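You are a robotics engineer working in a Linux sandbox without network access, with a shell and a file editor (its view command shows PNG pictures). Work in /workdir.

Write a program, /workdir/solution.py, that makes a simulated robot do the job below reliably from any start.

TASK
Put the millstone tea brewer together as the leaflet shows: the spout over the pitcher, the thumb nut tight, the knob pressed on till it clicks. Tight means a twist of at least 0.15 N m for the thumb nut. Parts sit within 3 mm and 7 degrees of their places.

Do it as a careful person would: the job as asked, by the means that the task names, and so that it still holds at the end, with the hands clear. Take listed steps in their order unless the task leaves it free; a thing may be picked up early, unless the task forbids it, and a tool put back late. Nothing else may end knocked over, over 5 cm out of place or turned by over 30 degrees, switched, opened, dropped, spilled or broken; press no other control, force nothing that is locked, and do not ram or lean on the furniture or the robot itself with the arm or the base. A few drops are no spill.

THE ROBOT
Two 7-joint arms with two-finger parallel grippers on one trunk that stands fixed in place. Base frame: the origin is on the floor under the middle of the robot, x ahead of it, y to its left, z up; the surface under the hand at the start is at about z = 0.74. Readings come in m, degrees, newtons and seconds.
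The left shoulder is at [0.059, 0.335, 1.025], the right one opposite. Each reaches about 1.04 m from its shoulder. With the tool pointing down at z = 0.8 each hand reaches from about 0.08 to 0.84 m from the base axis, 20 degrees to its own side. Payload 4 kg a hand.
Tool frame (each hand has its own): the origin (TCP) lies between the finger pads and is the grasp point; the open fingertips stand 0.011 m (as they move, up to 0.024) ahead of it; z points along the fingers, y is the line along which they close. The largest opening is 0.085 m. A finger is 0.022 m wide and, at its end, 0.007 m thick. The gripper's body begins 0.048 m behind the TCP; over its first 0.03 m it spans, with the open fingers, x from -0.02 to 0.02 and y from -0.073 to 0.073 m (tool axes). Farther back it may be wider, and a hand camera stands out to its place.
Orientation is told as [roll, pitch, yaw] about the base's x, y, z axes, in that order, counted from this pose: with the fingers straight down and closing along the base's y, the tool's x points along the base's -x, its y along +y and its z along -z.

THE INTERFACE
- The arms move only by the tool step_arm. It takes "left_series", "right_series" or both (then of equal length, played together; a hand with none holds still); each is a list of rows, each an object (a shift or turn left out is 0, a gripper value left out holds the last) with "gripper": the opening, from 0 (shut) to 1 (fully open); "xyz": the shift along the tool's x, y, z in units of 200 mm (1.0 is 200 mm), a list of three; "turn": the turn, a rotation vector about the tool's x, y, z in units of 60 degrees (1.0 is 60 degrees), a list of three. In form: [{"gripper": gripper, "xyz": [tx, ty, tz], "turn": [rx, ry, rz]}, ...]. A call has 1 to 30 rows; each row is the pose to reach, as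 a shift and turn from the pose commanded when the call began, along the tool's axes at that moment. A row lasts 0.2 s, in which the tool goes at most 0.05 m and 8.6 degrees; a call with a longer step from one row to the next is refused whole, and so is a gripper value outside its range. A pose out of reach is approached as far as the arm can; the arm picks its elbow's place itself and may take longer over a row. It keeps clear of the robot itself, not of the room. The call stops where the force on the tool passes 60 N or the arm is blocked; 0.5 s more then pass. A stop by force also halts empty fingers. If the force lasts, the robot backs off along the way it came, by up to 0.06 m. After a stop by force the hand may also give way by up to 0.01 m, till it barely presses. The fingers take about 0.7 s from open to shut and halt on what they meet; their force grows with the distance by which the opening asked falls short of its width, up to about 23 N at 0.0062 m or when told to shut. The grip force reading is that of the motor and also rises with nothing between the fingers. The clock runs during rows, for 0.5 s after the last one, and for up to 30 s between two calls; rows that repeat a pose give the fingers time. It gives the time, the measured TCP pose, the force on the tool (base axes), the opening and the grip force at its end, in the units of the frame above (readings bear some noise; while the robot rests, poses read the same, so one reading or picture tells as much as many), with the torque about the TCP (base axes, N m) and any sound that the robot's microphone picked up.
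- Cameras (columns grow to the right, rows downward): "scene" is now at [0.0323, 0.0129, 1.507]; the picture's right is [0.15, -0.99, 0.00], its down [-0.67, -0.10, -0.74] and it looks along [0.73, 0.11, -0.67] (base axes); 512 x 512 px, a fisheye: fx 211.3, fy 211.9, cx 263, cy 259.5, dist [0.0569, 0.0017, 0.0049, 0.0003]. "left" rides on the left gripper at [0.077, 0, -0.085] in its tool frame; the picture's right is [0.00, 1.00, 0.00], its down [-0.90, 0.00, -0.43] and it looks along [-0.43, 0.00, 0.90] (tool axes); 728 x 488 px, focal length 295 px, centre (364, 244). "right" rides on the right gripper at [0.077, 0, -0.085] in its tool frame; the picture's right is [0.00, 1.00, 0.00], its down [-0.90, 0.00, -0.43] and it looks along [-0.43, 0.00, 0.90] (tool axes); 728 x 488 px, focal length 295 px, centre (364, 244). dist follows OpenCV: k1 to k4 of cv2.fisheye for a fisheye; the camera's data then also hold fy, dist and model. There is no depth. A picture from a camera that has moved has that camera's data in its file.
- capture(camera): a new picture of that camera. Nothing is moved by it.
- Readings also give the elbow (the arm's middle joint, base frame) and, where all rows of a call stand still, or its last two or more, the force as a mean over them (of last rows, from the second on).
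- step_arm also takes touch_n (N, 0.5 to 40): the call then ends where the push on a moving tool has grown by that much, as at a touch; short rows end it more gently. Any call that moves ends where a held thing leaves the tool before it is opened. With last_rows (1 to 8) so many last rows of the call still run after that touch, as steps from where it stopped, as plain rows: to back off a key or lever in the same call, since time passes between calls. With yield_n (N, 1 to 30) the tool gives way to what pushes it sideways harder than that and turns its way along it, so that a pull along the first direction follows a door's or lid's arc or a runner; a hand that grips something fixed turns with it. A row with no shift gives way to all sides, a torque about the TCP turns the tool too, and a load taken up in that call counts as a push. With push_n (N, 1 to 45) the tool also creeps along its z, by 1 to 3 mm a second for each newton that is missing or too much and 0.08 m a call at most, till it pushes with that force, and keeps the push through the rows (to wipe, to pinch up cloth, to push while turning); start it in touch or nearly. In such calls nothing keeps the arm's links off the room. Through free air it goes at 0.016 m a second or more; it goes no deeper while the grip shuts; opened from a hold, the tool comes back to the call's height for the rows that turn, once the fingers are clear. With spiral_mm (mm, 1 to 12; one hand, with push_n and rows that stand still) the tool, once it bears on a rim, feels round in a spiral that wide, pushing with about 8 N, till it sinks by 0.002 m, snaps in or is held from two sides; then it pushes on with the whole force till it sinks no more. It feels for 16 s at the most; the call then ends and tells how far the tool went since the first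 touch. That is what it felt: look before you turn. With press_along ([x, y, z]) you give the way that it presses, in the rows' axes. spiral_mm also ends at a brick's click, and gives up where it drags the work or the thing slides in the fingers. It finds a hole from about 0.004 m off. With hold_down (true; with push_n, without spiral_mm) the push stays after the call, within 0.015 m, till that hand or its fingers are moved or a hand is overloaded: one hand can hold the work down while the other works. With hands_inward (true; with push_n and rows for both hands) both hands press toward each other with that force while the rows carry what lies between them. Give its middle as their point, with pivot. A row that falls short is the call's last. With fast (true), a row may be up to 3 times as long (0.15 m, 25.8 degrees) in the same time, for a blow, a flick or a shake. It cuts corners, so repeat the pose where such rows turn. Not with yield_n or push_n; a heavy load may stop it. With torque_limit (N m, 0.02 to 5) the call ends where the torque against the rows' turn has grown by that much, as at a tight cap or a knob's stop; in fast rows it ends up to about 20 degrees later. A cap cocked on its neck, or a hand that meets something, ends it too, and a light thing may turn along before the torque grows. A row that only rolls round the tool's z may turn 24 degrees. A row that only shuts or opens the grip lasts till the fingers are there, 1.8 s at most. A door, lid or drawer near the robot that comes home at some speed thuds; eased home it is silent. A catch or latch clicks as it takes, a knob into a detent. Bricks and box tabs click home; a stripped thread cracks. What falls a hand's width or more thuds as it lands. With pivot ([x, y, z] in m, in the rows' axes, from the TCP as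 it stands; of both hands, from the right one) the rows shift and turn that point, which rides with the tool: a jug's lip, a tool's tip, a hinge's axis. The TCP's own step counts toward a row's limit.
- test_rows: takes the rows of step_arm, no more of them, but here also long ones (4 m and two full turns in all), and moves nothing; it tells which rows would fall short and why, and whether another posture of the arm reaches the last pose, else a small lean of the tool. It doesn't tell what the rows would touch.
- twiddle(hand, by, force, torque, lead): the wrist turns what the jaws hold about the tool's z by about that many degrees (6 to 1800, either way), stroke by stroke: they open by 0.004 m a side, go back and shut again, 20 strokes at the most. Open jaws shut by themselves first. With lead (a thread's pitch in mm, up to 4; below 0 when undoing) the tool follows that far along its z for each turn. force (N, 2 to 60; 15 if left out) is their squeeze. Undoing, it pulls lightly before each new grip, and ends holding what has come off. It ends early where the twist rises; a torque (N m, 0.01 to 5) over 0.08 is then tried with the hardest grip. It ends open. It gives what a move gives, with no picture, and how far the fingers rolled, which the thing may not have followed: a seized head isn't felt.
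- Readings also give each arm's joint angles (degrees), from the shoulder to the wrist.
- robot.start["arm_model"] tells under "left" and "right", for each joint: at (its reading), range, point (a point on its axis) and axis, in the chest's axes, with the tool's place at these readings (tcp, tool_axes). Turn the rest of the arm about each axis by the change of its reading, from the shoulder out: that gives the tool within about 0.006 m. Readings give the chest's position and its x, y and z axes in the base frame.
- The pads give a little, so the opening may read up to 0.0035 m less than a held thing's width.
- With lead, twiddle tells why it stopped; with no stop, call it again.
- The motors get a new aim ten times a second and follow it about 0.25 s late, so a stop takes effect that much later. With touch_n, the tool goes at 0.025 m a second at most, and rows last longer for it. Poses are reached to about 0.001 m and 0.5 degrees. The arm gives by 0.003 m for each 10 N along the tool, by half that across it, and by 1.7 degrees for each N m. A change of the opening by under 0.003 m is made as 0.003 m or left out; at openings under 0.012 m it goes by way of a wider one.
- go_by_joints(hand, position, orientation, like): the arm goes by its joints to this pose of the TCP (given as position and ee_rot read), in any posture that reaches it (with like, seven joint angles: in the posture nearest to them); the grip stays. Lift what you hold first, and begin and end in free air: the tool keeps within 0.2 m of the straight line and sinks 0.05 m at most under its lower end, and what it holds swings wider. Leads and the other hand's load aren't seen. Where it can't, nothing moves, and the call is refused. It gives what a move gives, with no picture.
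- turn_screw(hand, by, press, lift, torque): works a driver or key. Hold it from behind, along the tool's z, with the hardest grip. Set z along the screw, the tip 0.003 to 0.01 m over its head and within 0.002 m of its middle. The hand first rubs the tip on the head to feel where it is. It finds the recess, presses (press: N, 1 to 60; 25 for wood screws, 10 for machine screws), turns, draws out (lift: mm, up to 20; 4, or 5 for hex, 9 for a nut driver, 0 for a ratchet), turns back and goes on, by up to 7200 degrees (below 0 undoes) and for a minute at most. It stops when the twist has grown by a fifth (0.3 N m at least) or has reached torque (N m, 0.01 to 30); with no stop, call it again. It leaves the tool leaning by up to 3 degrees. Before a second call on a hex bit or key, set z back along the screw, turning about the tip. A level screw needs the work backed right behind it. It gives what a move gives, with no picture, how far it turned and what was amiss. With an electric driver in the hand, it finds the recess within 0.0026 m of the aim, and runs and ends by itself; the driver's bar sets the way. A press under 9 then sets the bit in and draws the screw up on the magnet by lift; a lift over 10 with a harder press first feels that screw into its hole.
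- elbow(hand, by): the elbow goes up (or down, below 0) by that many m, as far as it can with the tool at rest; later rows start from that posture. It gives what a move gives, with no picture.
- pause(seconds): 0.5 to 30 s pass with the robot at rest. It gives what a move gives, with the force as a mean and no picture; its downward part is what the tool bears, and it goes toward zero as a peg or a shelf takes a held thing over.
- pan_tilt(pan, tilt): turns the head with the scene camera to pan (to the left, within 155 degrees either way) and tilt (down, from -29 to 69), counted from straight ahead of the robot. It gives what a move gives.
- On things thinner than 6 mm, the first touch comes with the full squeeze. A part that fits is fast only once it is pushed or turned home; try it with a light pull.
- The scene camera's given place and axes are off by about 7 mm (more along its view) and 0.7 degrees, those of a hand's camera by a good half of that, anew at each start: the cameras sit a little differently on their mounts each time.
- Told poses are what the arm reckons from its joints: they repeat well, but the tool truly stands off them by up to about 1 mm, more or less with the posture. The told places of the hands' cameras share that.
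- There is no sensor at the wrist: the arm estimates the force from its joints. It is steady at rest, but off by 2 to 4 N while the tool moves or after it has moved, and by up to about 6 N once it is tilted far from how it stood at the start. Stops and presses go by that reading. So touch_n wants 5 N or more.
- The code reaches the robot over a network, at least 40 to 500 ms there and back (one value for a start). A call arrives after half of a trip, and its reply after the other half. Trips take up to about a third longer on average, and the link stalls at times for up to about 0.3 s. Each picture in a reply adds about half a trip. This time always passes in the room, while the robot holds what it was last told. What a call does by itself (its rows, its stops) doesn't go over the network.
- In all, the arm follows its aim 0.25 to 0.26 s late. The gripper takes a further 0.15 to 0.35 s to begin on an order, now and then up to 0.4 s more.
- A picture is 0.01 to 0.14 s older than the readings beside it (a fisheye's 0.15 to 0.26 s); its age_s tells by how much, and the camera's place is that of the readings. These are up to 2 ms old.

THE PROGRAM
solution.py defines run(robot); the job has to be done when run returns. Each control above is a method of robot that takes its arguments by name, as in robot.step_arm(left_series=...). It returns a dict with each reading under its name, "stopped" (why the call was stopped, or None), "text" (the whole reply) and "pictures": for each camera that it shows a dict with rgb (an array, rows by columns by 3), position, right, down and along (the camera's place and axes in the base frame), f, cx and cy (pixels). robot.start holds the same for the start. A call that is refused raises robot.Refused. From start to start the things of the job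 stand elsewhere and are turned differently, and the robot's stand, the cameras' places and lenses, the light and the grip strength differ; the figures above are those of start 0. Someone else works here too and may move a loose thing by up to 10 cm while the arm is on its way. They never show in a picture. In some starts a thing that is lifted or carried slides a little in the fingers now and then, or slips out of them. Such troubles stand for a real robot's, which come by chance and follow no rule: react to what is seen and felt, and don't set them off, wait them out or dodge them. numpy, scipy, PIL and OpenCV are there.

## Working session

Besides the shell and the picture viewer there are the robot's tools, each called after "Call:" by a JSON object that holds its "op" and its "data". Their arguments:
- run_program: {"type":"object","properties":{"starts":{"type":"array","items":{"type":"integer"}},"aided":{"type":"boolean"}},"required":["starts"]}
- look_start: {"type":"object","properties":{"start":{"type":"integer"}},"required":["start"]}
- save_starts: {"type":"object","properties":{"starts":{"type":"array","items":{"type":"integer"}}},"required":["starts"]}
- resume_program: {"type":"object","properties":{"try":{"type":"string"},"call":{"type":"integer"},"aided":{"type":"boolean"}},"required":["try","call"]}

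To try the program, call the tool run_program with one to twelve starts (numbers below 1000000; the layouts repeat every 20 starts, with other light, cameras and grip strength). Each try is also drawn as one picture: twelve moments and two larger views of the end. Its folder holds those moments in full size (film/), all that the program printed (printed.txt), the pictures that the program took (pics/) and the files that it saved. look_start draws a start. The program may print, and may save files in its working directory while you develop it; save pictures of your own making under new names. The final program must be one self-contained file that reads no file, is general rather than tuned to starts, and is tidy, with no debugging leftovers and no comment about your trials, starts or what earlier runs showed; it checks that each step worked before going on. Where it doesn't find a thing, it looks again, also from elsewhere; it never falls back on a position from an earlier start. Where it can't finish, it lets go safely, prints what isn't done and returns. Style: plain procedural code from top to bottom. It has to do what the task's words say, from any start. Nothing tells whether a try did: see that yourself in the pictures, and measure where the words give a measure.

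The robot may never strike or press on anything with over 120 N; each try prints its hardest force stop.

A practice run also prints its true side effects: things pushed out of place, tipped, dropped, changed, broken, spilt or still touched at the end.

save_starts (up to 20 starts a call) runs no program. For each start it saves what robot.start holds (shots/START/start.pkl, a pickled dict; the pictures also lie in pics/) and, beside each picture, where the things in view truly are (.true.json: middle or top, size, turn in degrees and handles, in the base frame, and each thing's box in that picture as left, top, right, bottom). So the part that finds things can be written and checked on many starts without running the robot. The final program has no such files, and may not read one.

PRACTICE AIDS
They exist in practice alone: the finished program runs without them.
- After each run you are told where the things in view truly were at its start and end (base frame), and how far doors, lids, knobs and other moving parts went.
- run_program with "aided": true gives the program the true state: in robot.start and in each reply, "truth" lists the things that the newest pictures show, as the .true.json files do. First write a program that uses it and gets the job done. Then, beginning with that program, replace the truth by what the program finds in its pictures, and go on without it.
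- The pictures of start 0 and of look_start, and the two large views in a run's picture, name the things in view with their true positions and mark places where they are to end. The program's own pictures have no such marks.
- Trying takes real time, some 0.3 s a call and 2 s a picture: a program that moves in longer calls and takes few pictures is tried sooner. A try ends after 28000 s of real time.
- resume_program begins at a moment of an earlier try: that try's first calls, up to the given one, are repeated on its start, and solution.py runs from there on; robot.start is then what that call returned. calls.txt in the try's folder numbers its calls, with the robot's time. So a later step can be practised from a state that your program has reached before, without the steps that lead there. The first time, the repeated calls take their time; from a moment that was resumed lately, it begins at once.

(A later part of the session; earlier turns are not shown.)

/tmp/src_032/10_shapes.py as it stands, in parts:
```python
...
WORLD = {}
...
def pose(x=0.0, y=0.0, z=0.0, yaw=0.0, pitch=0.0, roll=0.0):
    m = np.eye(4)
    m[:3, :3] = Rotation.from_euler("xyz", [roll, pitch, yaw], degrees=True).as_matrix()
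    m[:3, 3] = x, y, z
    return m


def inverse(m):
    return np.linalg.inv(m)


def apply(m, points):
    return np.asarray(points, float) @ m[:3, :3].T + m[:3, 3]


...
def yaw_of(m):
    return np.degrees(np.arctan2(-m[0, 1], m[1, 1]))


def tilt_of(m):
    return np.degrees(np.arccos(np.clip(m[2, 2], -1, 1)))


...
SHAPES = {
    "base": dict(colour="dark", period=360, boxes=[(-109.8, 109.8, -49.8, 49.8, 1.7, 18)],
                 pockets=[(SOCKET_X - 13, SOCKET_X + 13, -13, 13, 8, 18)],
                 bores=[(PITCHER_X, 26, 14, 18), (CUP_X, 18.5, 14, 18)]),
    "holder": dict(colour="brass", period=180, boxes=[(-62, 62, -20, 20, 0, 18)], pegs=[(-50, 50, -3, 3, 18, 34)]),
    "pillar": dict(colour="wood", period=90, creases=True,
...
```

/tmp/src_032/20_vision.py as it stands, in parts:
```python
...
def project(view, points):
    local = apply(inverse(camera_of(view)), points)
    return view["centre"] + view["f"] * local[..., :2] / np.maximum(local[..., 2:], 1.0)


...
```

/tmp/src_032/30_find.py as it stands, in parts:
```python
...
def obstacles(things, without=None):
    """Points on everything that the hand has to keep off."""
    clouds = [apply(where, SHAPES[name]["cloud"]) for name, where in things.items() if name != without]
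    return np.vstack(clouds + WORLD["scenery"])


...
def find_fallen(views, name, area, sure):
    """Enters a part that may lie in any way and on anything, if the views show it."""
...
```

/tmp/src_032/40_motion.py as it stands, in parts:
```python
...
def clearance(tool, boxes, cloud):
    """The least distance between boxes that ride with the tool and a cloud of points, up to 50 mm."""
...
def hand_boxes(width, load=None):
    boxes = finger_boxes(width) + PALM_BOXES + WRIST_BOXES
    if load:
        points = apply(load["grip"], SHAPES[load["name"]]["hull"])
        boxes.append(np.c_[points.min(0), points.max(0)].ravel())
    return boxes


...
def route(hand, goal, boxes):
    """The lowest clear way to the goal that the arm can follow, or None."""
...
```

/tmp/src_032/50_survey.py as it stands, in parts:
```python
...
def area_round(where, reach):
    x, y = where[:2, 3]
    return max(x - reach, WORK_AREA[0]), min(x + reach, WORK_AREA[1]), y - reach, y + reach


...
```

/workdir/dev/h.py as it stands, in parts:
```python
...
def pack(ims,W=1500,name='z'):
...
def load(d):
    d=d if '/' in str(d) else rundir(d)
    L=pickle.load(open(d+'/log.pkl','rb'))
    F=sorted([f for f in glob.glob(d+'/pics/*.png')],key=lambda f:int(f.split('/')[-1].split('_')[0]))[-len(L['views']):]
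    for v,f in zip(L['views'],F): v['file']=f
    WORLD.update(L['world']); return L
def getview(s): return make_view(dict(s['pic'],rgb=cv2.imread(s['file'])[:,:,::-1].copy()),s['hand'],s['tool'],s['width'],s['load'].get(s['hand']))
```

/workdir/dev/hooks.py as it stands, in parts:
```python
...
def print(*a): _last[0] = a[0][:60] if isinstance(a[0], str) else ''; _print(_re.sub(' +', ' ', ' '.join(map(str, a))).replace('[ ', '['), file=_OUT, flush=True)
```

```bash
cd /workdir && awk '/MARK nut/{p=1} p' runs/032_start20/dbg.txt | cut -c1-190 | grep -v "twiddle {" | head -40; echo; grep -B3 -A8 "no clear way" runs/032_start14/dbg.txt | cut -c1-200
```

```text
#308 v63 MARK nut 406.4
#316 v65 relocate nut [449.1 -11.3 740. -30. 0. ] 0.9 [1. -0.7 -0. ] TE [-0.1 0.3 -0.6] t0 y0
#322 v66 grip nut 25.6 [-0.6 0.2 1. -0. -0.3 0.4] [-0.5 -0. 0.4 0.1 -1. -0. ] 0.68 [449.1 -11.3 765.9 90. 180. ]
#331 v68 check nut 25.6 [-0.3 -0. -0.1 0. 0.1 -0. ] 0.79 0.52 0.66 TE [-0.3 0.8 0.3] t0 y0
#331 v68 relocate washer [601.6 146.1 827.9 84. 0. ] 0.82 [-0.1 0.2 0. ] TE [0.4 -0.1 -0.5] t0 y-0
#335 v68 down [-0.1 -0.2 -0.2 0. 0. 0.1]
#337 v69 check nut 25.6 [-0.3 0.1 0.1 0. -0.1 -0. ] 0.43 0.59 0.63 TE [0.4 0.2 -0.5] t0 y0
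#345 v71 inspect nut [-0.1 -0.4 5.9 0. 0. -0. ] 0.87 TE [0.4 0.3 -0.5] t0 y-0
#345 v71 relocate nut [601.6 145.7 838.9 84. 0. ] 0.87 [-0. -0. 0.] TE [0.4 0.3 -0.5] t0 y-0
#353 v73 relocate nut [601.7 145.9 838.9 84. 0. ] 0.86 [0.1 0.2 0. ] TE [0.3 0.1 -0.5] t0 y-0
#357 v73 twiddle [0.5 -0.1 5.4 -0.2 0.2 -160.4] 
#359 v73 twiddle [-0.1 -0.4 0.3 0.4 0.4 -140.1] 
#361 v73 twiddle [-0.7 0.2 1.4 -0.2 1. -120.3] 
#363 v73 twiddle [0.6 -0.5 2.6 0.4 0.1 -165.6] the twist at the wrist rose to the torque asked for
#365 v73 twiddle [-0.6 -1.2 1.2 0.7 -0.3 -147.5] 
#367 v73 twiddle [-0.9 -0. 2.9 0. 0.1 -79.8] the twist at the wrist rose to the torque asked for
#369 v73 twiddle [-0.3 -0. 1.8 0.1 0.2 -50. ] the twist at the wrist rose to the torque asked for
#377 v75 inspect nut [-0.1 -0.1 -0.5 0.9 -0.2 -0. ] 0.88 TE [0.5 0.1 -0.1] t0 y0
#377 v75 relocate nut [601.5 145.7 833. 84. 0. ] 0.87 [-0. -0.3 0. ] TE [0.5 0.3 -0.6] t0 y-0
#377 v75 MARK bowl 864.0
#385 v77 relocate bowl [639.7 28.1 740.2 -158.9 0. ] 0.78 [0.1 -0.2 -0.1] TE [-0. 0. -0.2] t0 y-0
#391 v78 grip bowl 59.8 [-0.1 0.9 0. -0.5 -0.1 -0.1] [-0.1 0. 0.4 0.1 0.2 -0. ] 0.53 [639.7 28.1 795. 61.1 180. ]
#400 v80 SLIDE? [24.1 2. 3.8 0.8 43.8 6.2] 0.18 0.07
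#400 v80 check bowl 58.7 [-0.3 0.2 0.4 -0.1 -0.4 9.4] 24.56 0.06 0.07 TE [11.6 -14.7 4.1] t64 y-16
#400 v80 relocate nut [603.1 142.2 833. 84. 0. ] 0.18 [1.6 -3.4 -0. ] TE [-15.1 24.8 2.4] t17 y-0
the nut is not where it was; trying again
#404 v81 SLIDE? [29.1 -0.9 7.6 -2.2 35.9 -12.7] 0.15 0.08
#404 v81 check bowl 58.7 [1.1 0.1 -0.8 -0.3 0.7 -9.6] 24.84 0.06 0.08 TE [8.9 -17.2 2.9] t59 y-3
 #406 step_arm {'touch_n': 6} [0.4191, -0.04, 0.8012] [-2.3, -0.8, -2.0] [0.01, -0.25, 0.21] 0.0587 stopped in row 6 (left hand): touch
 #408 step_arm {} [0.4183, -0.0409, 0.8422] [-0.7, -0.2, 0.4] [0.04, -0.02, -0.01] 0.0695 heard: thud
the bowl is not where it was; trying again
#454 v92 fallen bowl [415.1 -191.8 805.5 168.9 104.4] 0.29 0.25
#470 v96 fallen bowl [462.9 -212.9 806.1 158.7 83.7] 0.07 0.14
#494 v102 fallen bowl [681.2 -252.6 789.8 -30.7 97.4] 0.19 0.19
#520 v108 fallen bowl [497.2 -198.3 767.2 -176.5 90.2] 0.05 0.1
Stopped: the bowl is nowhere in sight
Not done: bowl, basket, lid, handle, knob

 #253 TEST left hand would fall short: row 17, 18 (row 17: joint 1 at its end (1 is at the shoulder); short by 0.035 m and 0.0 degrees; another posture of the ar
 #254 TEST left hand would fall short: row 16, 17 (row 16: joint 1 at its end (1 is at the shoulder); short by 0.037 m and 0.0 degrees; another posture of the ar
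 #255 TEST left hand would fall short: row 16, 17 (row 16: joint 1 at its end (1 is at the shoulder); short by 0.035 m and 0.0 degrees; another posture of the ar
the left hand has no clear way; trying again
#263 v43 check pitcher 48.4 [-0.5 0.2 0.4 -0.2 -0.1 1.3] 2.54 0.34 0.4 TE [1.4 0.1 -0.8] t0 y-2
 #265 step_arm {'touch_n': 6} [0.2394, -0.0344, 0.7763] [-0.3, 0.5, 0.5] [0.13, -0.04, 0.16] 0.0484 stopped in row 5 (left hand): touch
#276 v45 relocate pitcher [240.9 -34.1 740.1 -32.9 0. ] 0.8 [0.9 1. -2.9] TE [0.1 0.1 -0.1] t0 y2
#282 v46 grip pitcher 48.8 [0.7 -0.3 -0.2 0.1 0.3 -0.2] [0.1 0.1 -0.4 -0.1 -0.2 -0.5] 0.36 [240.9 -34.1 775.1 -172.9 180. ]
#291 v48 check pitcher 48.8 [0.1 0.1 -0.2 -0.2 -0.4 0.8] 2.18 0.34 0.37 TE [-0.3 0.4 0.3] t0 y2
#291 v48 relocate base [414.8 5.1 739.9 -89.9 0. ] 0.9 [-1.1 0.2 -0. ] TE [0.2 -0.1 -0.7] t0 y-0
#295 v48 down [0.1 0.1 0.1 0.1 -0.1 -0.2]
#297 v49 check pitcher 48.8 [-0. -0.1 0.3 -0. -0.1 0.6] 1.78 0.31 0.36 TE [0.5 -0.1 0. ] t0 y2
```

```bash
cd /workdir && cat dev/joints.py | head -12; python3 dev/joints.py runs/032_start20 right 390 402;  python3 dev/joints.py runs/032_start20 left 392 396; cat > /tmp/t.py <<'E'
exec(open('/workdir/dev/h.py').read())
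L=load('runs/032_start20')
for k in 78,79,80:
    s=L['views'][k]; print(k,s['n'],s['tool'][:3,3].round(),[(t['name'],t['centre'],t['tilt'],t['foot_top_z']) for t in s['truth'] if t['name'].split()[-1] in('bowl','pillar')])
pack([cv2.resize(cv2.imread(L['views'][k]['file']),(500,335)) for k in (78,79,80)])
E
python3 /tmp/t.py
```

```text
import sys,pickle
L=pickle.load(open(sys.argv[1]+'/log.pkl','rb')); h=sys.argv[2]; last=None
for n,c,a,r in L['calls']:
    if int(sys.argv[3])<=n<=int(sys.argv[4]) and c!='pause':
        s=([round(1000*x) for x in r[h+'_position']],round(r[h+'_ee_rot'][2]),[round(x) for x in r[h+'_joint angles']],[round(1000*x) for x in r[h+'_elbow']])
        if last is None or max(abs(p-q) for p,q in zip(s[2],last))>8: print(n,*s); last=s[2]
392 [219, -612, 960] -120 [-59, 8, 2, 115, 0, 57, 121] [86, -384, 1441]
392 [640, 28, 812] 61 [19, 61, -23, 53, 21, 69, 81] [410, 218, 1230]
394 [568, 196, 926] 124 [8, 36, -12, 80, 8, 65, 35] [303, 301, 1367]
78 391 [640.  28. 795.] [('brewer pillar', [0.602, 0.146, 0.796], 0, [0.748, 0.844]), ('millstone bowl', [0.629, 0.024, 0.771], 0, [0.74, 0.802])]
79 396 [568. 195. 926.] [('brewer pillar', [0.595, 0.156, 0.801], 17, [0.746, 0.855]), ('millstone bowl', [0.578, 0.169, 0.906], 63, [0.846, 0.966])]
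80 400 [602. 146. 926.] [('brewer pillar', [0.595, 0.156, 0.801], 17, [0.746, 0.855]), ('millstone bowl', [0.612, 0.12, 0.906], 64, [0.847, 0.966])]
```

View /workdir/pics/z.png

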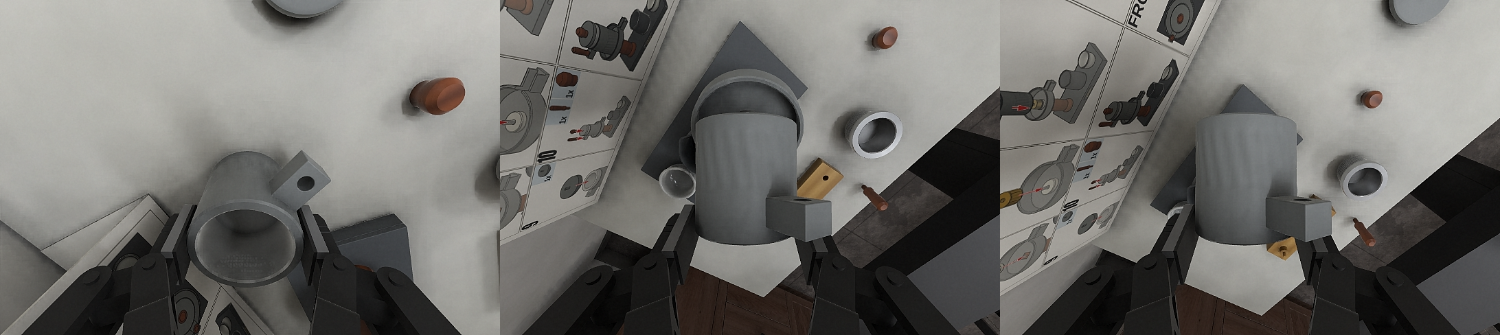

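```bash
cd /workdir && cat > dev/t41.py <<'E'
exec(open('/workdir/dev/h.py').read())
# true slides between consecutive views with a load
for d in sorted(glob.glob('runs/0*')):
    try: L=pickle.load(open(d+'/log.pkl','rb'))
    except Exception: continue
    prev=None; out=[]
    for s in L.get('views',[]):
        if not s.get('truth') or 'load' not in s: continue
        l=s['load'].get(s['hand']); 
        T={t['name'].split()[-1]:t for t in s['truth']}
        if l and prev is not None and l['name'] in T and l['name'] in prev[1] and abs(prev[2]-s['width'])<4:
            a=apply(inverse(prev[0]),1000*np.array(prev[1][l['name']]['centre'])); b=apply(inverse(s['tool']),1000*np.array(T[l['name']]['centre']))
            if np.linalg.norm(a-b)>3 and tilt_of(s['tool'])>175 and tilt_of(prev[0])>175: out.append('%s#%d %s t%d'%(l['name'],s['n'],(b-a).round().astype(int),T[l['name']]['tilt']))
        prev=(s['tool'],T,s['width'])
    if out: print(d[5:],'; '.join(out))
E
python3 dev/t41.py | cut -c1-220 | tail -42
```

```text
013_start2 knob#63 [-1 -1 -5] t0
013_start4 knob#63 [ 1  0 -6] t1
013_start7 knob#63 [ 1  0 -8] t1
013_start8 knob#63 [-1  0 -6] t0
015_start5 bowl#271 [-1  1  6] t1
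019_start28 bowl#333 [ 0 -1  3] t1
020_start26 pillar#61 [ 2  0 10] t1
020_start37 pillar#115 [ 0 -3  0] t6
020_start50 pillar#60 [-1  3 -2] t5; pitcher#99 [-10   0  11] t44
023_start0 basket#584 [0 0 4] t0
032_start20 bowl#396 [18 -1 -5] t63
032_start22 bed#176 [ 2 -1  5] t1
```

```bash
cd /workdir && cat > /tmp/t.py <<'E'
exec(open('/workdir/dev/h.py').read())
L=load('runs/032_start20')
s=L['views'][79]; WORLD.update(things=s['things'],load=s['load'])
WORLD['last']=[r for n,c,a,r in L['calls'] if n==392][0]
print([(n,r['clock'],r['left_wrist_force'],r['left_grip_width']) for n,c,a,r in L['calls'] if 389<=n<=395])
in_reach=lambda h,w:True
boxes=hand_boxes(60,s['load']['left'])
for m in route('left',s['tool'],boxes):
    P=apply(m@s['load']['left']['grip'],SHAPES['bowl']['hull']); Q=apply(s['things']['bed'],SHAPES['bed']['hull'])
    print(m[:3,3].round(),round(yaw_of(m)),round(clearance(m,boxes,obstacles(s['things']))),np.linalg.norm(P[:,None]-Q[::3],axis=2).min().round())
E
python3 /tmp/t.py
```

```text
[(389, 879.4, [-0.9, 0.5, 0.0], 0.0598), (390, 880.5, [-0.7, 0.4, 0.0], 0.0598), (392, 882.4, [0.0, -1.1, 0.3], 0.0598), (394, 889.3, [-0.7, -0.4, -0.3], 0.0587), (395, 890.4, [-0.3, -0.6, -0.6], 0.0587)]
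[640.  28. 820.] 61 24 48.0
[639.  32. 844.] 62 25 45.0
[637.  36. 868.] 64 21 42.0
[635.  40. 892.] 65 17 36.0
[634.  44. 916.] 67 23 37.0
[627.  59. 916.] 72 19 25.0
[621.  74. 916.] 78 19 20.0
[614.  89. 916.] 84 19 19.0
[608. 104. 916.] 89 15 19.0
[601. 119. 916.] 95 15 19.0
[595. 135. 916.] 101 15 19.0
[588. 150. 916.] 106 15 20.0
[581. 165. 916.] 112 15 19.0
[575. 180. 916.] 118 15 19.0
[568. 195. 926.] 123 25 29.0
```

```bash
cd /workdir && awk '/^#613/{p=1} p' runs/032_start17/dbg.txt | grep -E "relocate (nut|bowl|basket|lid)|inspect|down|check (bowl|basket|lid)" | cut -c1-130; echo; awk '/^#739/{p=1} /^#795/{p=0} p' runs/032_start19/dbg.txt | cut -c1-170 | head -8; echo; awk '/^#443/{p=1} p' runs/032_start12/dbg.txt | cut -c1-170 | head -12
```

```text
#621 v127 relocate bowl [554.7 -78.7 740. -30.7 0. ] 0.78 [-0.3 0.2 0.2] TE [-0.6 -0.4 0. ] t0 y-0
#637 v130 check bowl 59.5 [0.4 0.6 0. -0.2 -0. 0.3] 2.72 0.33 0.52 TE [0.9 0. -0.1] t0 y-0
#637 v130 relocate nut [515.7 218.8 833. -90. 0. ] 0.83 [0. -0.3 0. ] TE [-0.7 0.2 -0.6] t0 y-0
#641 v130 down [-0.2 -0. 0.1 -0.3 0.2 0.1]
#643 v131 check bowl 59.5 [-0.2 0.2 0.2 -0.1 0.2 -0.1] 1.47 0.45 0.51 TE [-0.7 0.6 0. ] t0 y-0
#651 v133 inspect bowl [0.1 -0. 0.4 -0.1 -0.4 0.3] 0.77 TE [-0.5 0.6 -0.3] t0 y-0
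#651 v133 relocate bowl [515.3 218.9 828.1 90.2 0. ] 0.77 [-0.4 0.1 -0.1] TE [-0.3 0.6 -0.1] t0 y-0
#659 v135 relocate basket [443.5 -36.2 740. 0.2 0. ] 0.75 [-0.3 0.1 0. ] TE [-0.5 -0.8 -0.5] t0 y0
#674 v138 check basket 56.7 [1.2 -0.2 -0.5 -0.1 0.7 0. ] 1.6 0.41 0.58 TE [0.4 -0.5 -0.6] t0 y-0
#674 v138 relocate bowl [515.5 219.3 828.1 90.1 0. ] 0.74 [0.1 0.4 -0. ] TE [-0.4 0.2 -0.1] t0 y-0
#678 v138 down [0.2 0.2 -0. -0. -0.1 0.2]
#680 v139 check basket 56.7 [0.6 -0. -0.3 -0.2 0.4 0. ] 0.78 0.43 0.46 TE [0.1 -0. -0.5] t0 y0
#688 v141 inspect basket [1.8 -0.5 0.3 -0.4 -1. 0. ] 0.84 TE [-0.9 0.1 -0.9] t0 y-0
#688 v141 relocate basket [516.5 219.1 862.1 -90. 0. ] 0.83 [-0.7 0.3 -0. ] TE [-0.5 -0.1 -0.6] t0 y-0
#696 v143 relocate lid [449.8 -143.2 739.9 -5.5 0. ] 0.73 [-0.1 0.2 -0. ] TE [-0.8 -0.8 0.1] t0 y0
#711 v146 check lid 58.1 [0.1 0.4 0.3 -0.1 -0. -0. ] 1.26 0.44 0.64 TE [0.6 -0.9 -0.5] t0 y0
#711 v146 relocate basket [516.4 219.2 862. -90. 0. ] 0.76 [-0.1 0. -0. ] TE [-0.4 -0.2 -0.6] t0 y-0
#715 v146 down [0.4 -0.3 -0.1 -0.1 0. -0.2]
#717 v147 check lid 58.1 [0.1 0.1 0.1 -0.1 0.2 -0. ] 0.43 0.54 0.57 TE [-0.3 -0.6 0.1] t0 y-0
#725 v149 inspect lid [-0.1 -0.7 -0.4 -0.1 0.2 -0. ] 0.74 TE [-0.4 -0.5 0.4] t0 y0
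#725 v149 relocate lid [516.4 218.5 891.9 -90. 0. ] 0.73 [0.1 0. -0. ] TE [-0.4 -0.5 0.1] t0 y0
#750 v154 relocate bowl [515.3 219.4 828. 89.8 0. ] 0.72 [-0.1 0.2 -0.3] TE [-0.4 0.1 0. ] t0 y0
#754 v154 down [0. -0.4 13.8 -0.2 0. 0. ]
#765 v157 inspect handle [-1.1 -1. -0. -0.5 -0.1 0. ] 0.76 TE [-0.3 -0.6 -0.8] t0 y0
#788 v162 relocate lid [517.2 218.1 892. -90. 0. ] 0.76 [0.7 -0.5 -0. ] TE [-0.2 -0.1 0. ] t0 y0
#792 v162 down [0.4 -0.7 -0.1 0.3 0. 0. ]
#802 v165 inspect knob [0.9 -0.8 2. -0.2 -0.4 0. ] 0.81 TE [0. -0.3 -1. ] t0 y0
#813 v167 inspect knob [0.9 -0.4 0.4 0.2 -0.2 -0. ] 0.81 TE [-0.1 -0.6 -0.4] t0 y0
#829 v171 inspect cup [-2.1 1. -0.7 0.6 -1. -0. ] 0.69 TE [-6. 1.8 3.7] t15 y0
#829 v171 inspect pitcher [-1. 1.7 0.6 2.8 1.5 -2.3] 0.67 TE [1. -0.8 -0.6] t0 y2
#829 v171 inspect bed [0.8 -0.1 1.6 1. -0. 0.3] 0.73 TE [0.1 -0.1 -1.4] t0 y-0
#829 v171 inspect bowl [0.9 0.1 1.4 0.7 -0.4 2. ] 0.74 TE [0. -0. -1.5] t0 y0
#829 v171 inspect lid [1.7 -2.2 0.4 -0.5 0.4 0. ] 0.78 TE [-0.1 -0.1 -0.4] t0 y0
#829 v171 inspect handle [-0.6 -1.6 0.8 -0.1 -0.7 -0. ] 0.69 TE [-0.6 0.1 -1.7] t0 y0
#829 v171 inspect knob [0.9 -1.3 1.1 -0.5 0.2 0. ] 0.78 TE [-0. 0.1 -1.1] t0 y-0

#739 v154 fallen washer [465.2 -54.2 755.6 63.5 91.1] 0.46 0.32
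#747 v156 relocate washer [464.8 -49.4 754.4 55.1 88.5] 0.48 [-0.2 -0.3 0.7] TE [-0.9 1.9 0.5] t90 y-0
#753 v157 grip washer 28.0 [-0.5 -0.4 0.1 0.1 0.3 -0.3] [-0.2 -0. 0.2 0. -0.7 0. ] 0.55 [465. -55.5 767.9 91.7 169. ]
#758 v158 check washer 28.0 [-0.1 -0.1 0.7 0. 0. 0. ] 1.26 0.44 0.63 TE [-0.7 1. -0.7] t94 y0
#778 v162 inspect washer [1. 1.4 2.8 -0.3 -0.1 0. ] 0.11 TE [-65.8 -270.2 -78.3] t90 y0
#778 v162 fallen washer [467.3 -54.8 753.8 86. 90.1] 0.47 0.32
#794 v166 fallen washer [467. -54.8 754.9 -89.1 90.2] 0.46 0.32
#802 v168 relocate washer [467.2 -50.4 754.4 -62.8 88.5] 0.63 [-0.1 -0.6 0.9] TE [-1.1 1.9 0.5] t90 y-0

#443 v90 fallen bowl [338.7 -99.4 808.1 13.2 159. ] 0.43 0.37
#459 v94 fallen lid [303.4 -139. 739.1 15.3 4.6] 0.51 0.27
#475 v98 fallen lid [303.2 -138.6 740.2 -51.8 2.8] 0.5 0.29
#483 v100 relocate bowl [338.9 -99.2 808.3 13.2 159. ] 0.59 [0.2 0.1 -0. ] TE [-0.6 0.3 0.4] t159 y176
#489 v101 grip bowl 59.1 [-0.4 -0.2 0.9 0.1 0.2 0.5] [-0. 0.4 -0.1 0.6 1.1 -0.7] 0.32 [332.9 -106. 804.2 48. 147. ]
#495 v102 check bowl 59.1 [-0.3 -0.3 -0.2 -0.1 -1.4 0.7] 2.98 0.3 0.46 TE [-0.7 -0.4 0.7] t85 y81
#515 v106 inspect bowl [0.2 0.5 17.6 0.1 -0. 0. ] 0.13 TE [-24.4 -273.2 -100.6] t91 y51
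#515 v106 fallen bowl [381.8 -344.4 852.2 126.6 151.9] 0.07 0.13
#540 v112 inspect bowl [0.2 0.5 18.3 0.9 -0. -0.1] 0.03 TE [-24.4 -272.8 -101.4] t91 y51
#540 v112 fallen bowl [470.7 -395.8 767.9 0.6 89.8] 0.21 0.22
#566 v118 inspect bowl [-0.4 0. -0.3 -0. 0.5 9.9] 0.06 TE [-22.6 -272.1 -82.7] t91 y41
#566 v118 fallen bowl [478.7 -415.9 766.5 -134. 64.4] 0.2 0.21
```

```bash
cd /workdir && cat > dev/t42.py <<'E'
exec(open('/workdir/dev/h.py').read())
# t42 run name firstview lastview
ims=[]
for a in sys.argv[1:]:
    d,name,k0,k1=a.split(':'); L=load('runs/'+d.replace('_','_start')); S=L['views'][int(k0):int(k1)+1]
    WORLD.update(things=dict(S[-1]['things']),mount=S[-1]['mount'],done=S[-1]['done']); views=[getview(s) for s in S]
    t=[t for s in S for t in s['truth'] if t['name'].endswith(name)][-1]; c=1000*np.array(t['centre']); print(a,c,t['tilt'],[s['tool'][:3,3].round() for s in S],list(WORLD['things']))
    for v in views:
        p=project(v,c).astype(int); m=cv2.copyMakeBorder(v['rgb'][:,:,::-1].astype('u1'),500,500,500,500,0); p=np.clip(p,-300,900)+500
        ims.append(cv2.resize(m[p[1]-90:p[1]+90,p[0]-90:p[0]+90],(360,360)))
    t0=time.time(); find_fallen(views,name,area_round(pose(*c),34),0.3); print(time.time()-t0)
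pack(ims)
E
python3 dev/t42.py 032_12:bowl:103:106 032_14:washer:103:106 032_17:cup:168:171
```

```text
032_12:bowl:103:106 [ 416. -216.  776.] 91 [array([ 466., -185.,  955.]), array([ 460., -184.,  955.]), array([ 439., -190.,  956.]), array([ 443., -212.,  955.])] ['base', 'holder', 'handle', 'basket', 'pillar', 'knob', 'pitcher', 'cup', 'bed', 'washer', 'nut', 'lid']
fallen bowl [ 442.69 -197.34  770.29   51.19   91.14] 0.54 0.34
33.46413064002991
032_14:washer:103:106 [412.  42. 830.] 0 [array([404.,  56., 945.]), array([398.,  34., 946.]), array([418.,  25., 945.]), array([429.,  46., 945.])] ['base', 'holder', 'nut', 'handle', 'knob', 'bowl', 'basket', 'lid', 'pillar', 'pitcher', 'cup', 'bed', 'washer']
fallen washer [412.88  41.56 827.42 -22.96   2.32] 0.6 0.65
10.051714181900024
032_17:cup:168:171 [507.  78. 771.] 15 [array([530., 185., 992.]), array([512., 196., 992.]), array([498., 178., 992.]), array([514., 162., 992.])] ['base', 'holder', 'pillar', 'pitcher', 'cup', 'bed', 'washer', 'nut', 'bowl', 'basket', 'lid', 'handle', 'knob']
fallen cup [503.89  79.66 757.52  55.64  14.58] 0.62 0.43
28.820636749267578
```

View /workdir/pics/z.png

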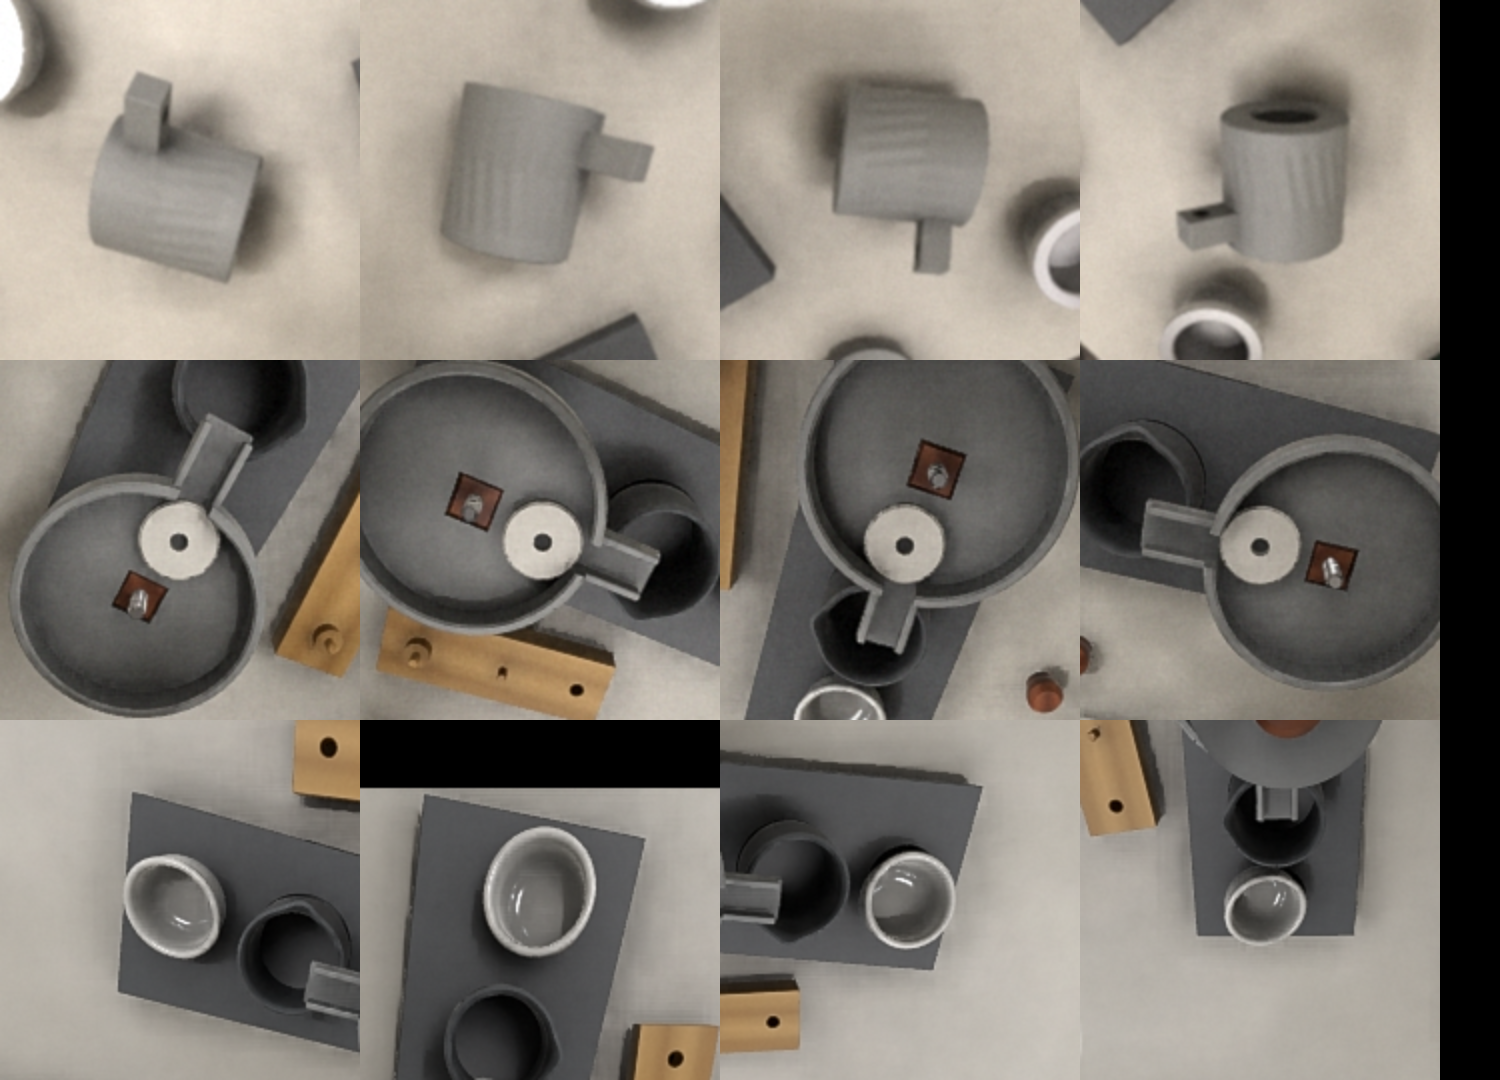

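```bash
cd /workdir && wc -l src/* && cat src/70_place.py
```

```text
  284 src/10_shapes.py
  267 src/20_vision.py
  337 src/30_find.py
  309 src/40_motion.py
  188 src/50_survey.py
  260 src/60_handle.py
  266 src/70_place.py
 1911 total


# ---------------------------------------------------------------- placing parts

def bring(hand, where, step, **options):
    """Moves what the hand holds straight to that pose."""
    return move(hand, where @ inverse(WORLD["load"][hand]["grip"]), step, **options)


def draw_back(hand, name):
    """Opens the fingers a little and lifts them clear of the part."""
    set_opening(hand, max(width_of(hand), FITS[name]["width"] + 10))
    move(hand, backed(tool_of(hand), depth_of_grasp(tool_of(hand), name) + 22), 10)


def let_go(hand, where):
    name = WORLD["load"].pop(hand)["name"]
    WORLD["things"][name] = where
    draw_back(hand, name)


def free_place(hand):
    """A pose on the table for the held part, near by, with room round it now and later; upright if that can be."""
    load, here = WORLD["load"][hand], held_pose(hand)
    name, grasp = load["name"], inverse(load["grip"])
    cloud = np.vstack([obstacles(WORLD["things"]), obstacles_at_turn_of(name)])
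    low = cloud[cloud[:, 2] < TABLE + 200]

    def appeal(spot):
        room = (np.linalg.norm(low[:, :2] - spot[:2], axis=1) - (low[:, 2] - TABLE) / 8).min() - SHAPES[name]["radius"]
        spare = min(spare_reach(h, upright(*spot[:2], TABLE + z, 0)) for h in HANDS for z in (30, 130))
        return min(room, 45) + 3 * min(room, 9) + min(spare, 20) / 4 - np.linalg.norm(spot[:2] - here[:2, 3]) / 25

    def worth(place):
        tool = place @ grasp
        swing = abs(winding(hand, tool) - winding_now(hand))
        room = min(clearance(place, [SHAPES[name]["bounds"]], low), 0) * (tilt_of(place) > 6)
        return merit(hand, raised(tool, 3), width_of(hand) + 10, cloud) + 5 * room - swing / 30 - tilt_of(place)

    spots = sorted(((appeal(spot), *spot[:2]) for spot in WORLD["spots"]), reverse=True)
    options = [(rating, pose(x, y, yaw=yaw) @ rest) for rest in footings(name, grasp)[:2]
               for rating, x, y in spots[:30] + spots[30:120:4] for yaw in range(0, 360, 30)]
    scores = [rating / 2 + worth(place) for rating, place in options]
    if max(scores, default=-np.inf) == -np.inf:
        raise Trouble(f"there is no room to set the {name} down")
    return options[np.argmax(scores)][1]


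def put_down(hand):
    """Sets the held part on a free spot of the table."""
    load, place = WORLD["load"][hand], free_place(hand)
    travel(hand, raised(place, 20) @ inverse(load["grip"]))
    check_grip(hand, look(hand))
    bring(hand, raised(place, 8), 8)
    bring(hand, raised(place, -1), 2, touch_n=6)
    let_go(hand, place)
    if tilt_of(place) > 6:
        lose(load["name"], fallen=True)


def aim(hand, name, turn):
    """Carries the part over its seat, measures both and lines it up just above. Returns the seat."""
    fit, load = FITS[name], WORLD["load"][hand]
    hover = raised(seat_of(name) @ turn @ inverse(load["grip"]), fit["depth"] + 25)
    views = view_from_above(hand, hover) + view_from_hover(hand, hover)
    check_grip(hand, views[-1])
    if not relocate(views, fit["on"]):
        WORLD["base moved"] = True
        raise Trouble(f"the {fit['on']} is not where it was")
    seat = seat_of(name) @ turn
    if name in ("basket", "lid"):
        seat = pose(*np.clip(offset(seat, WORLD["things"]["nut"])[:2], -0.5, 0.5)) @ seat
    for gap in (10, 6, 3):
        bring(hand, raised(seat, fit["depth"] + gap), 8)
    return seat


def insert(hand, name, turn):
    """Lowers the part into its seat, feeling for it if it rests on the rim, and lets it go."""
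    for _ in range(3):
        rest = raised(aim(hand, name, turn), FITS[name].get("proud", 0))
        bring(hand, raised(rest, -1), 3, touch_n=6)
        dbg('down', offset(rest, held_pose(hand)))
        if offset(rest, held_pose(hand))[2] > 1.5:
            follow(hand, [tool_of(hand)] * 3, push_n=7, spiral_mm=2.5)
            dbg('spiral', offset(rest, held_pose(hand)))
        check_grip(hand, look(hand))
        miss = offset(rest, held_pose(hand))
        if miss[2] < 2.0:
            if name in ("pitcher", "bowl") and abs(miss[5]) > 1.5:
                bring(hand, rest, 2)
            return let_go(hand, rest @ inverse(turn))
        move(hand, raised(tool_of(hand), FITS[name]["depth"] + 10), 5)
    raise Trouble(f"the {name} does not go into its seat")


def screw_down(hand, grasp):
    """Runs the nut down the stud and tightens it to well over the twist asked for, twice."""
    if not WORLD["screwed"] and offset(seat_of("nut"), WORLD["things"]["nut"])[2] < 2.5:
        WORLD["things"]["nut"] = turned_over("nut", WORLD["things"]["nut"])
        raise Trouble("the nut slid down without catching the thread, so it is upside down")
    reach_for(hand, "nut", grasp)
    WORLD["screwed"] = True
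    home, stops = seat_of("nut") @ grasp, 0
    for torque in [0.3] * 6 + [0.22] * 3:
        stopped = call("twiddle", hand=hand, by=700, force=20, torque=torque, lead=1.0)["stopped"] or ""
        stops = stops + 1 if "twist" in stopped else 0
        dbg('twiddle', offset(home, tool_of(hand)), stopped)
        if stops == 2 or "nothing" in stopped:
            break
        move(hand, upright(*raised(home, 2)[:3, 3], yaw_of(tool_of(hand))))
    draw_back(hand, "nut")
    if stops < 2:
        raise Trouble("the nut does not come tight")


def press_home(hand, grasp):
    """Presses on the knob's top with the shut fingertips till it clicks."""
    where = WORLD["things"]["knob"]
    touching = upright(*apply(where, [0, 0, SHAPES["knob"]["height"] + reach_of_tips(0)]), yaw_of(where @ grasp))
    travel(hand, raised(touching, 20), 0)
    for force in (24, 32, 40):
        move(hand, raised(touching, 4), 8)
        move(hand, raised(touching, -4 - 0.35 * force), 1.2, touch_n=force)
        move(hand, raised(tool_of(hand), 30), 5)
        if WORLD["clicked"]:
            return
    raise Trouble("the knob did not click")


def inspect(hand, name, proud=0.0):
    """Looks whether a part that was let go sits in its seat, and notes its pose."""
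    things = WORLD["things"]
    views = [look(hand)] + view_from_above(hand, tool_of(hand))
    seat, miss = misfit(views, name)
    if not is_seated(miss, proud):
        views = look_round(hand, seat, 110)
        seat, miss = misfit(views, name)
    if miss is None:
        lose(name, fallen=True)
        raise Trouble(f"the {name} is not in its seat")
    if not is_seated(miss, proud):
        things[name] = nudged(seat, miss)
        raise Trouble(f"the {name} does not sit right")
    things[name] = nudged(seat, [*miss[:2], np.clip(miss[2], 0, proud), 0, 0, miss[5]])
    relocate(views, name)


# ---------------------------------------------------------------- the job

def set_aside(name):
    """Moves a part to a free spot and rights it as far as one grasp allows. False if no hand can take it."""
    choice, tumbled = plan_moving(name), tilt_of(WORLD["things"][name]) > 6
    if choice:
        pick(choice[0], name, choice[1])
        put_down(choice[0])
        if tumbled and name in WORLD["things"]:
            lose(name, fallen=True)
    return bool(choice)


def is_on_stud(name):
    x, y, z = offset(seat_of(name), WORLD["things"][name])[:3]
    return np.hypot(x, y) < 3 and z < FITS[name]["proud"] + 3.5


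def advance(name):
    """Brings a part to its seat, or at least to where that can be done from."""
    things, proud = WORLD["things"], FITS[name].get("proud", 0)
    find_what_moved(name)
    for other in loose_parts():
        if other != name and other in things and other not in WORLD["set aside"] and is_in_the_way(other):
            WORLD["set aside"].add(other)
            set_aside(other)
            find_what_moved(name)
    choice = plan_mounting(name) if tilt_of(things[name]) < 6 else None
    if choice is None:
        if not set_aside(name):
            lose(name, fallen=True)
            raise Trouble(f"no hand can take the {name} from where it is")
        return
    hand, grasp, turn = choice
    if not (proud and is_on_stud(name)):
        pick(hand, name, grasp)
        insert(hand, name, turn)
        inspect(hand, name, proud)
    if name == "nut":
        screw_down(hand, grasp)
    if name == "knob":
        press_home(hand, grasp)
    if proud:
        inspect(hand, name)
    WORLD["done"].append(name)


def lower_and_open(hand):
    """Lowers whatever is between the fingers till it rests on something, opens them and lifts them clear."""
    tool, width, cloud = tool_of(hand), max(width_of(hand), 0), obstacles(WORLD["things"])
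    load = WORLD["load"].get(hand)
    if load:
        note_fall(hand)
    if WORLD["shut"][hand] and width > 2:
        steps = (raised(tool, -z) for z in range(4, 200, 4))
        way = list(takewhile(lambda m: can_stand(hand, m, hand_boxes(width), cloud, 2), steps))
        follow(hand, [tool] + way, touch_n=6)
    if WORLD["shut"][hand]:
        set_opening(hand, width + 12)
    back_out(hand)
    move(hand, at_height(tool_of(hand), np.clip(tool[2, 3] + 30, TABLE + 130, HIGH)), 10)


def recover():
    """After a step that went wrong: sets down what the hand still holds, and lifts it clear."""
    hand = WORLD["working"]
    if hand in WORLD["load"]:
        try:
            return put_down(hand)
        except Trouble as trouble:
            print(trouble)
    lower_and_open(hand)


def mount(name):
    """Keeps at a part till it is in its seat."""
    WORLD.update({"tried": [], "set aside": set(), "screwed": False, "clicked": False})
    for _ in range(9):
        try:
            advance(name)
        except Trouble as trouble:
            print(f"{trouble}; trying again")
            recover()
        if name in WORLD["done"]:
            return
    raise Stuck(f"the {name} could not be placed")


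def shifted_parts():
    """Looks round the finished brewer and tells which of the parts in sight no longer sit right."""
    hand = WORLD["working"]
    views = look_round(hand, WORLD["things"]["bed"] @ pose(x=40), 170)
    return [name for name in ("cup", "pitcher", "bed", "bowl", "lid", "handle", "knob")
            if not is_seated(misfit(views, name)[1], leeway=1.5)]


def run(robot):
    begin(robot)
    try:
        survey()
        for name in PARTS:
            mark(name)
            mount(name)
        for name in shifted_parts():
            WORLD["done"].remove(name)
            if name in ("cup", "handle"):
                lose(name, fallen=True)
                mount(name)
    except (Trouble, Stuck) as trouble:
        print(f"Stopped: {trouble}")
    try:
        if WORLD["working"] in WORLD["load"]:
            lower_and_open(WORLD["working"])
        make_room(None)
    except Trouble as trouble:
        print(trouble)
    undone = [name for name in PARTS if name not in WORLD["done"]]
    print("Not done: " + ", ".join(undone) if undone else "The brewer is put together.")
```

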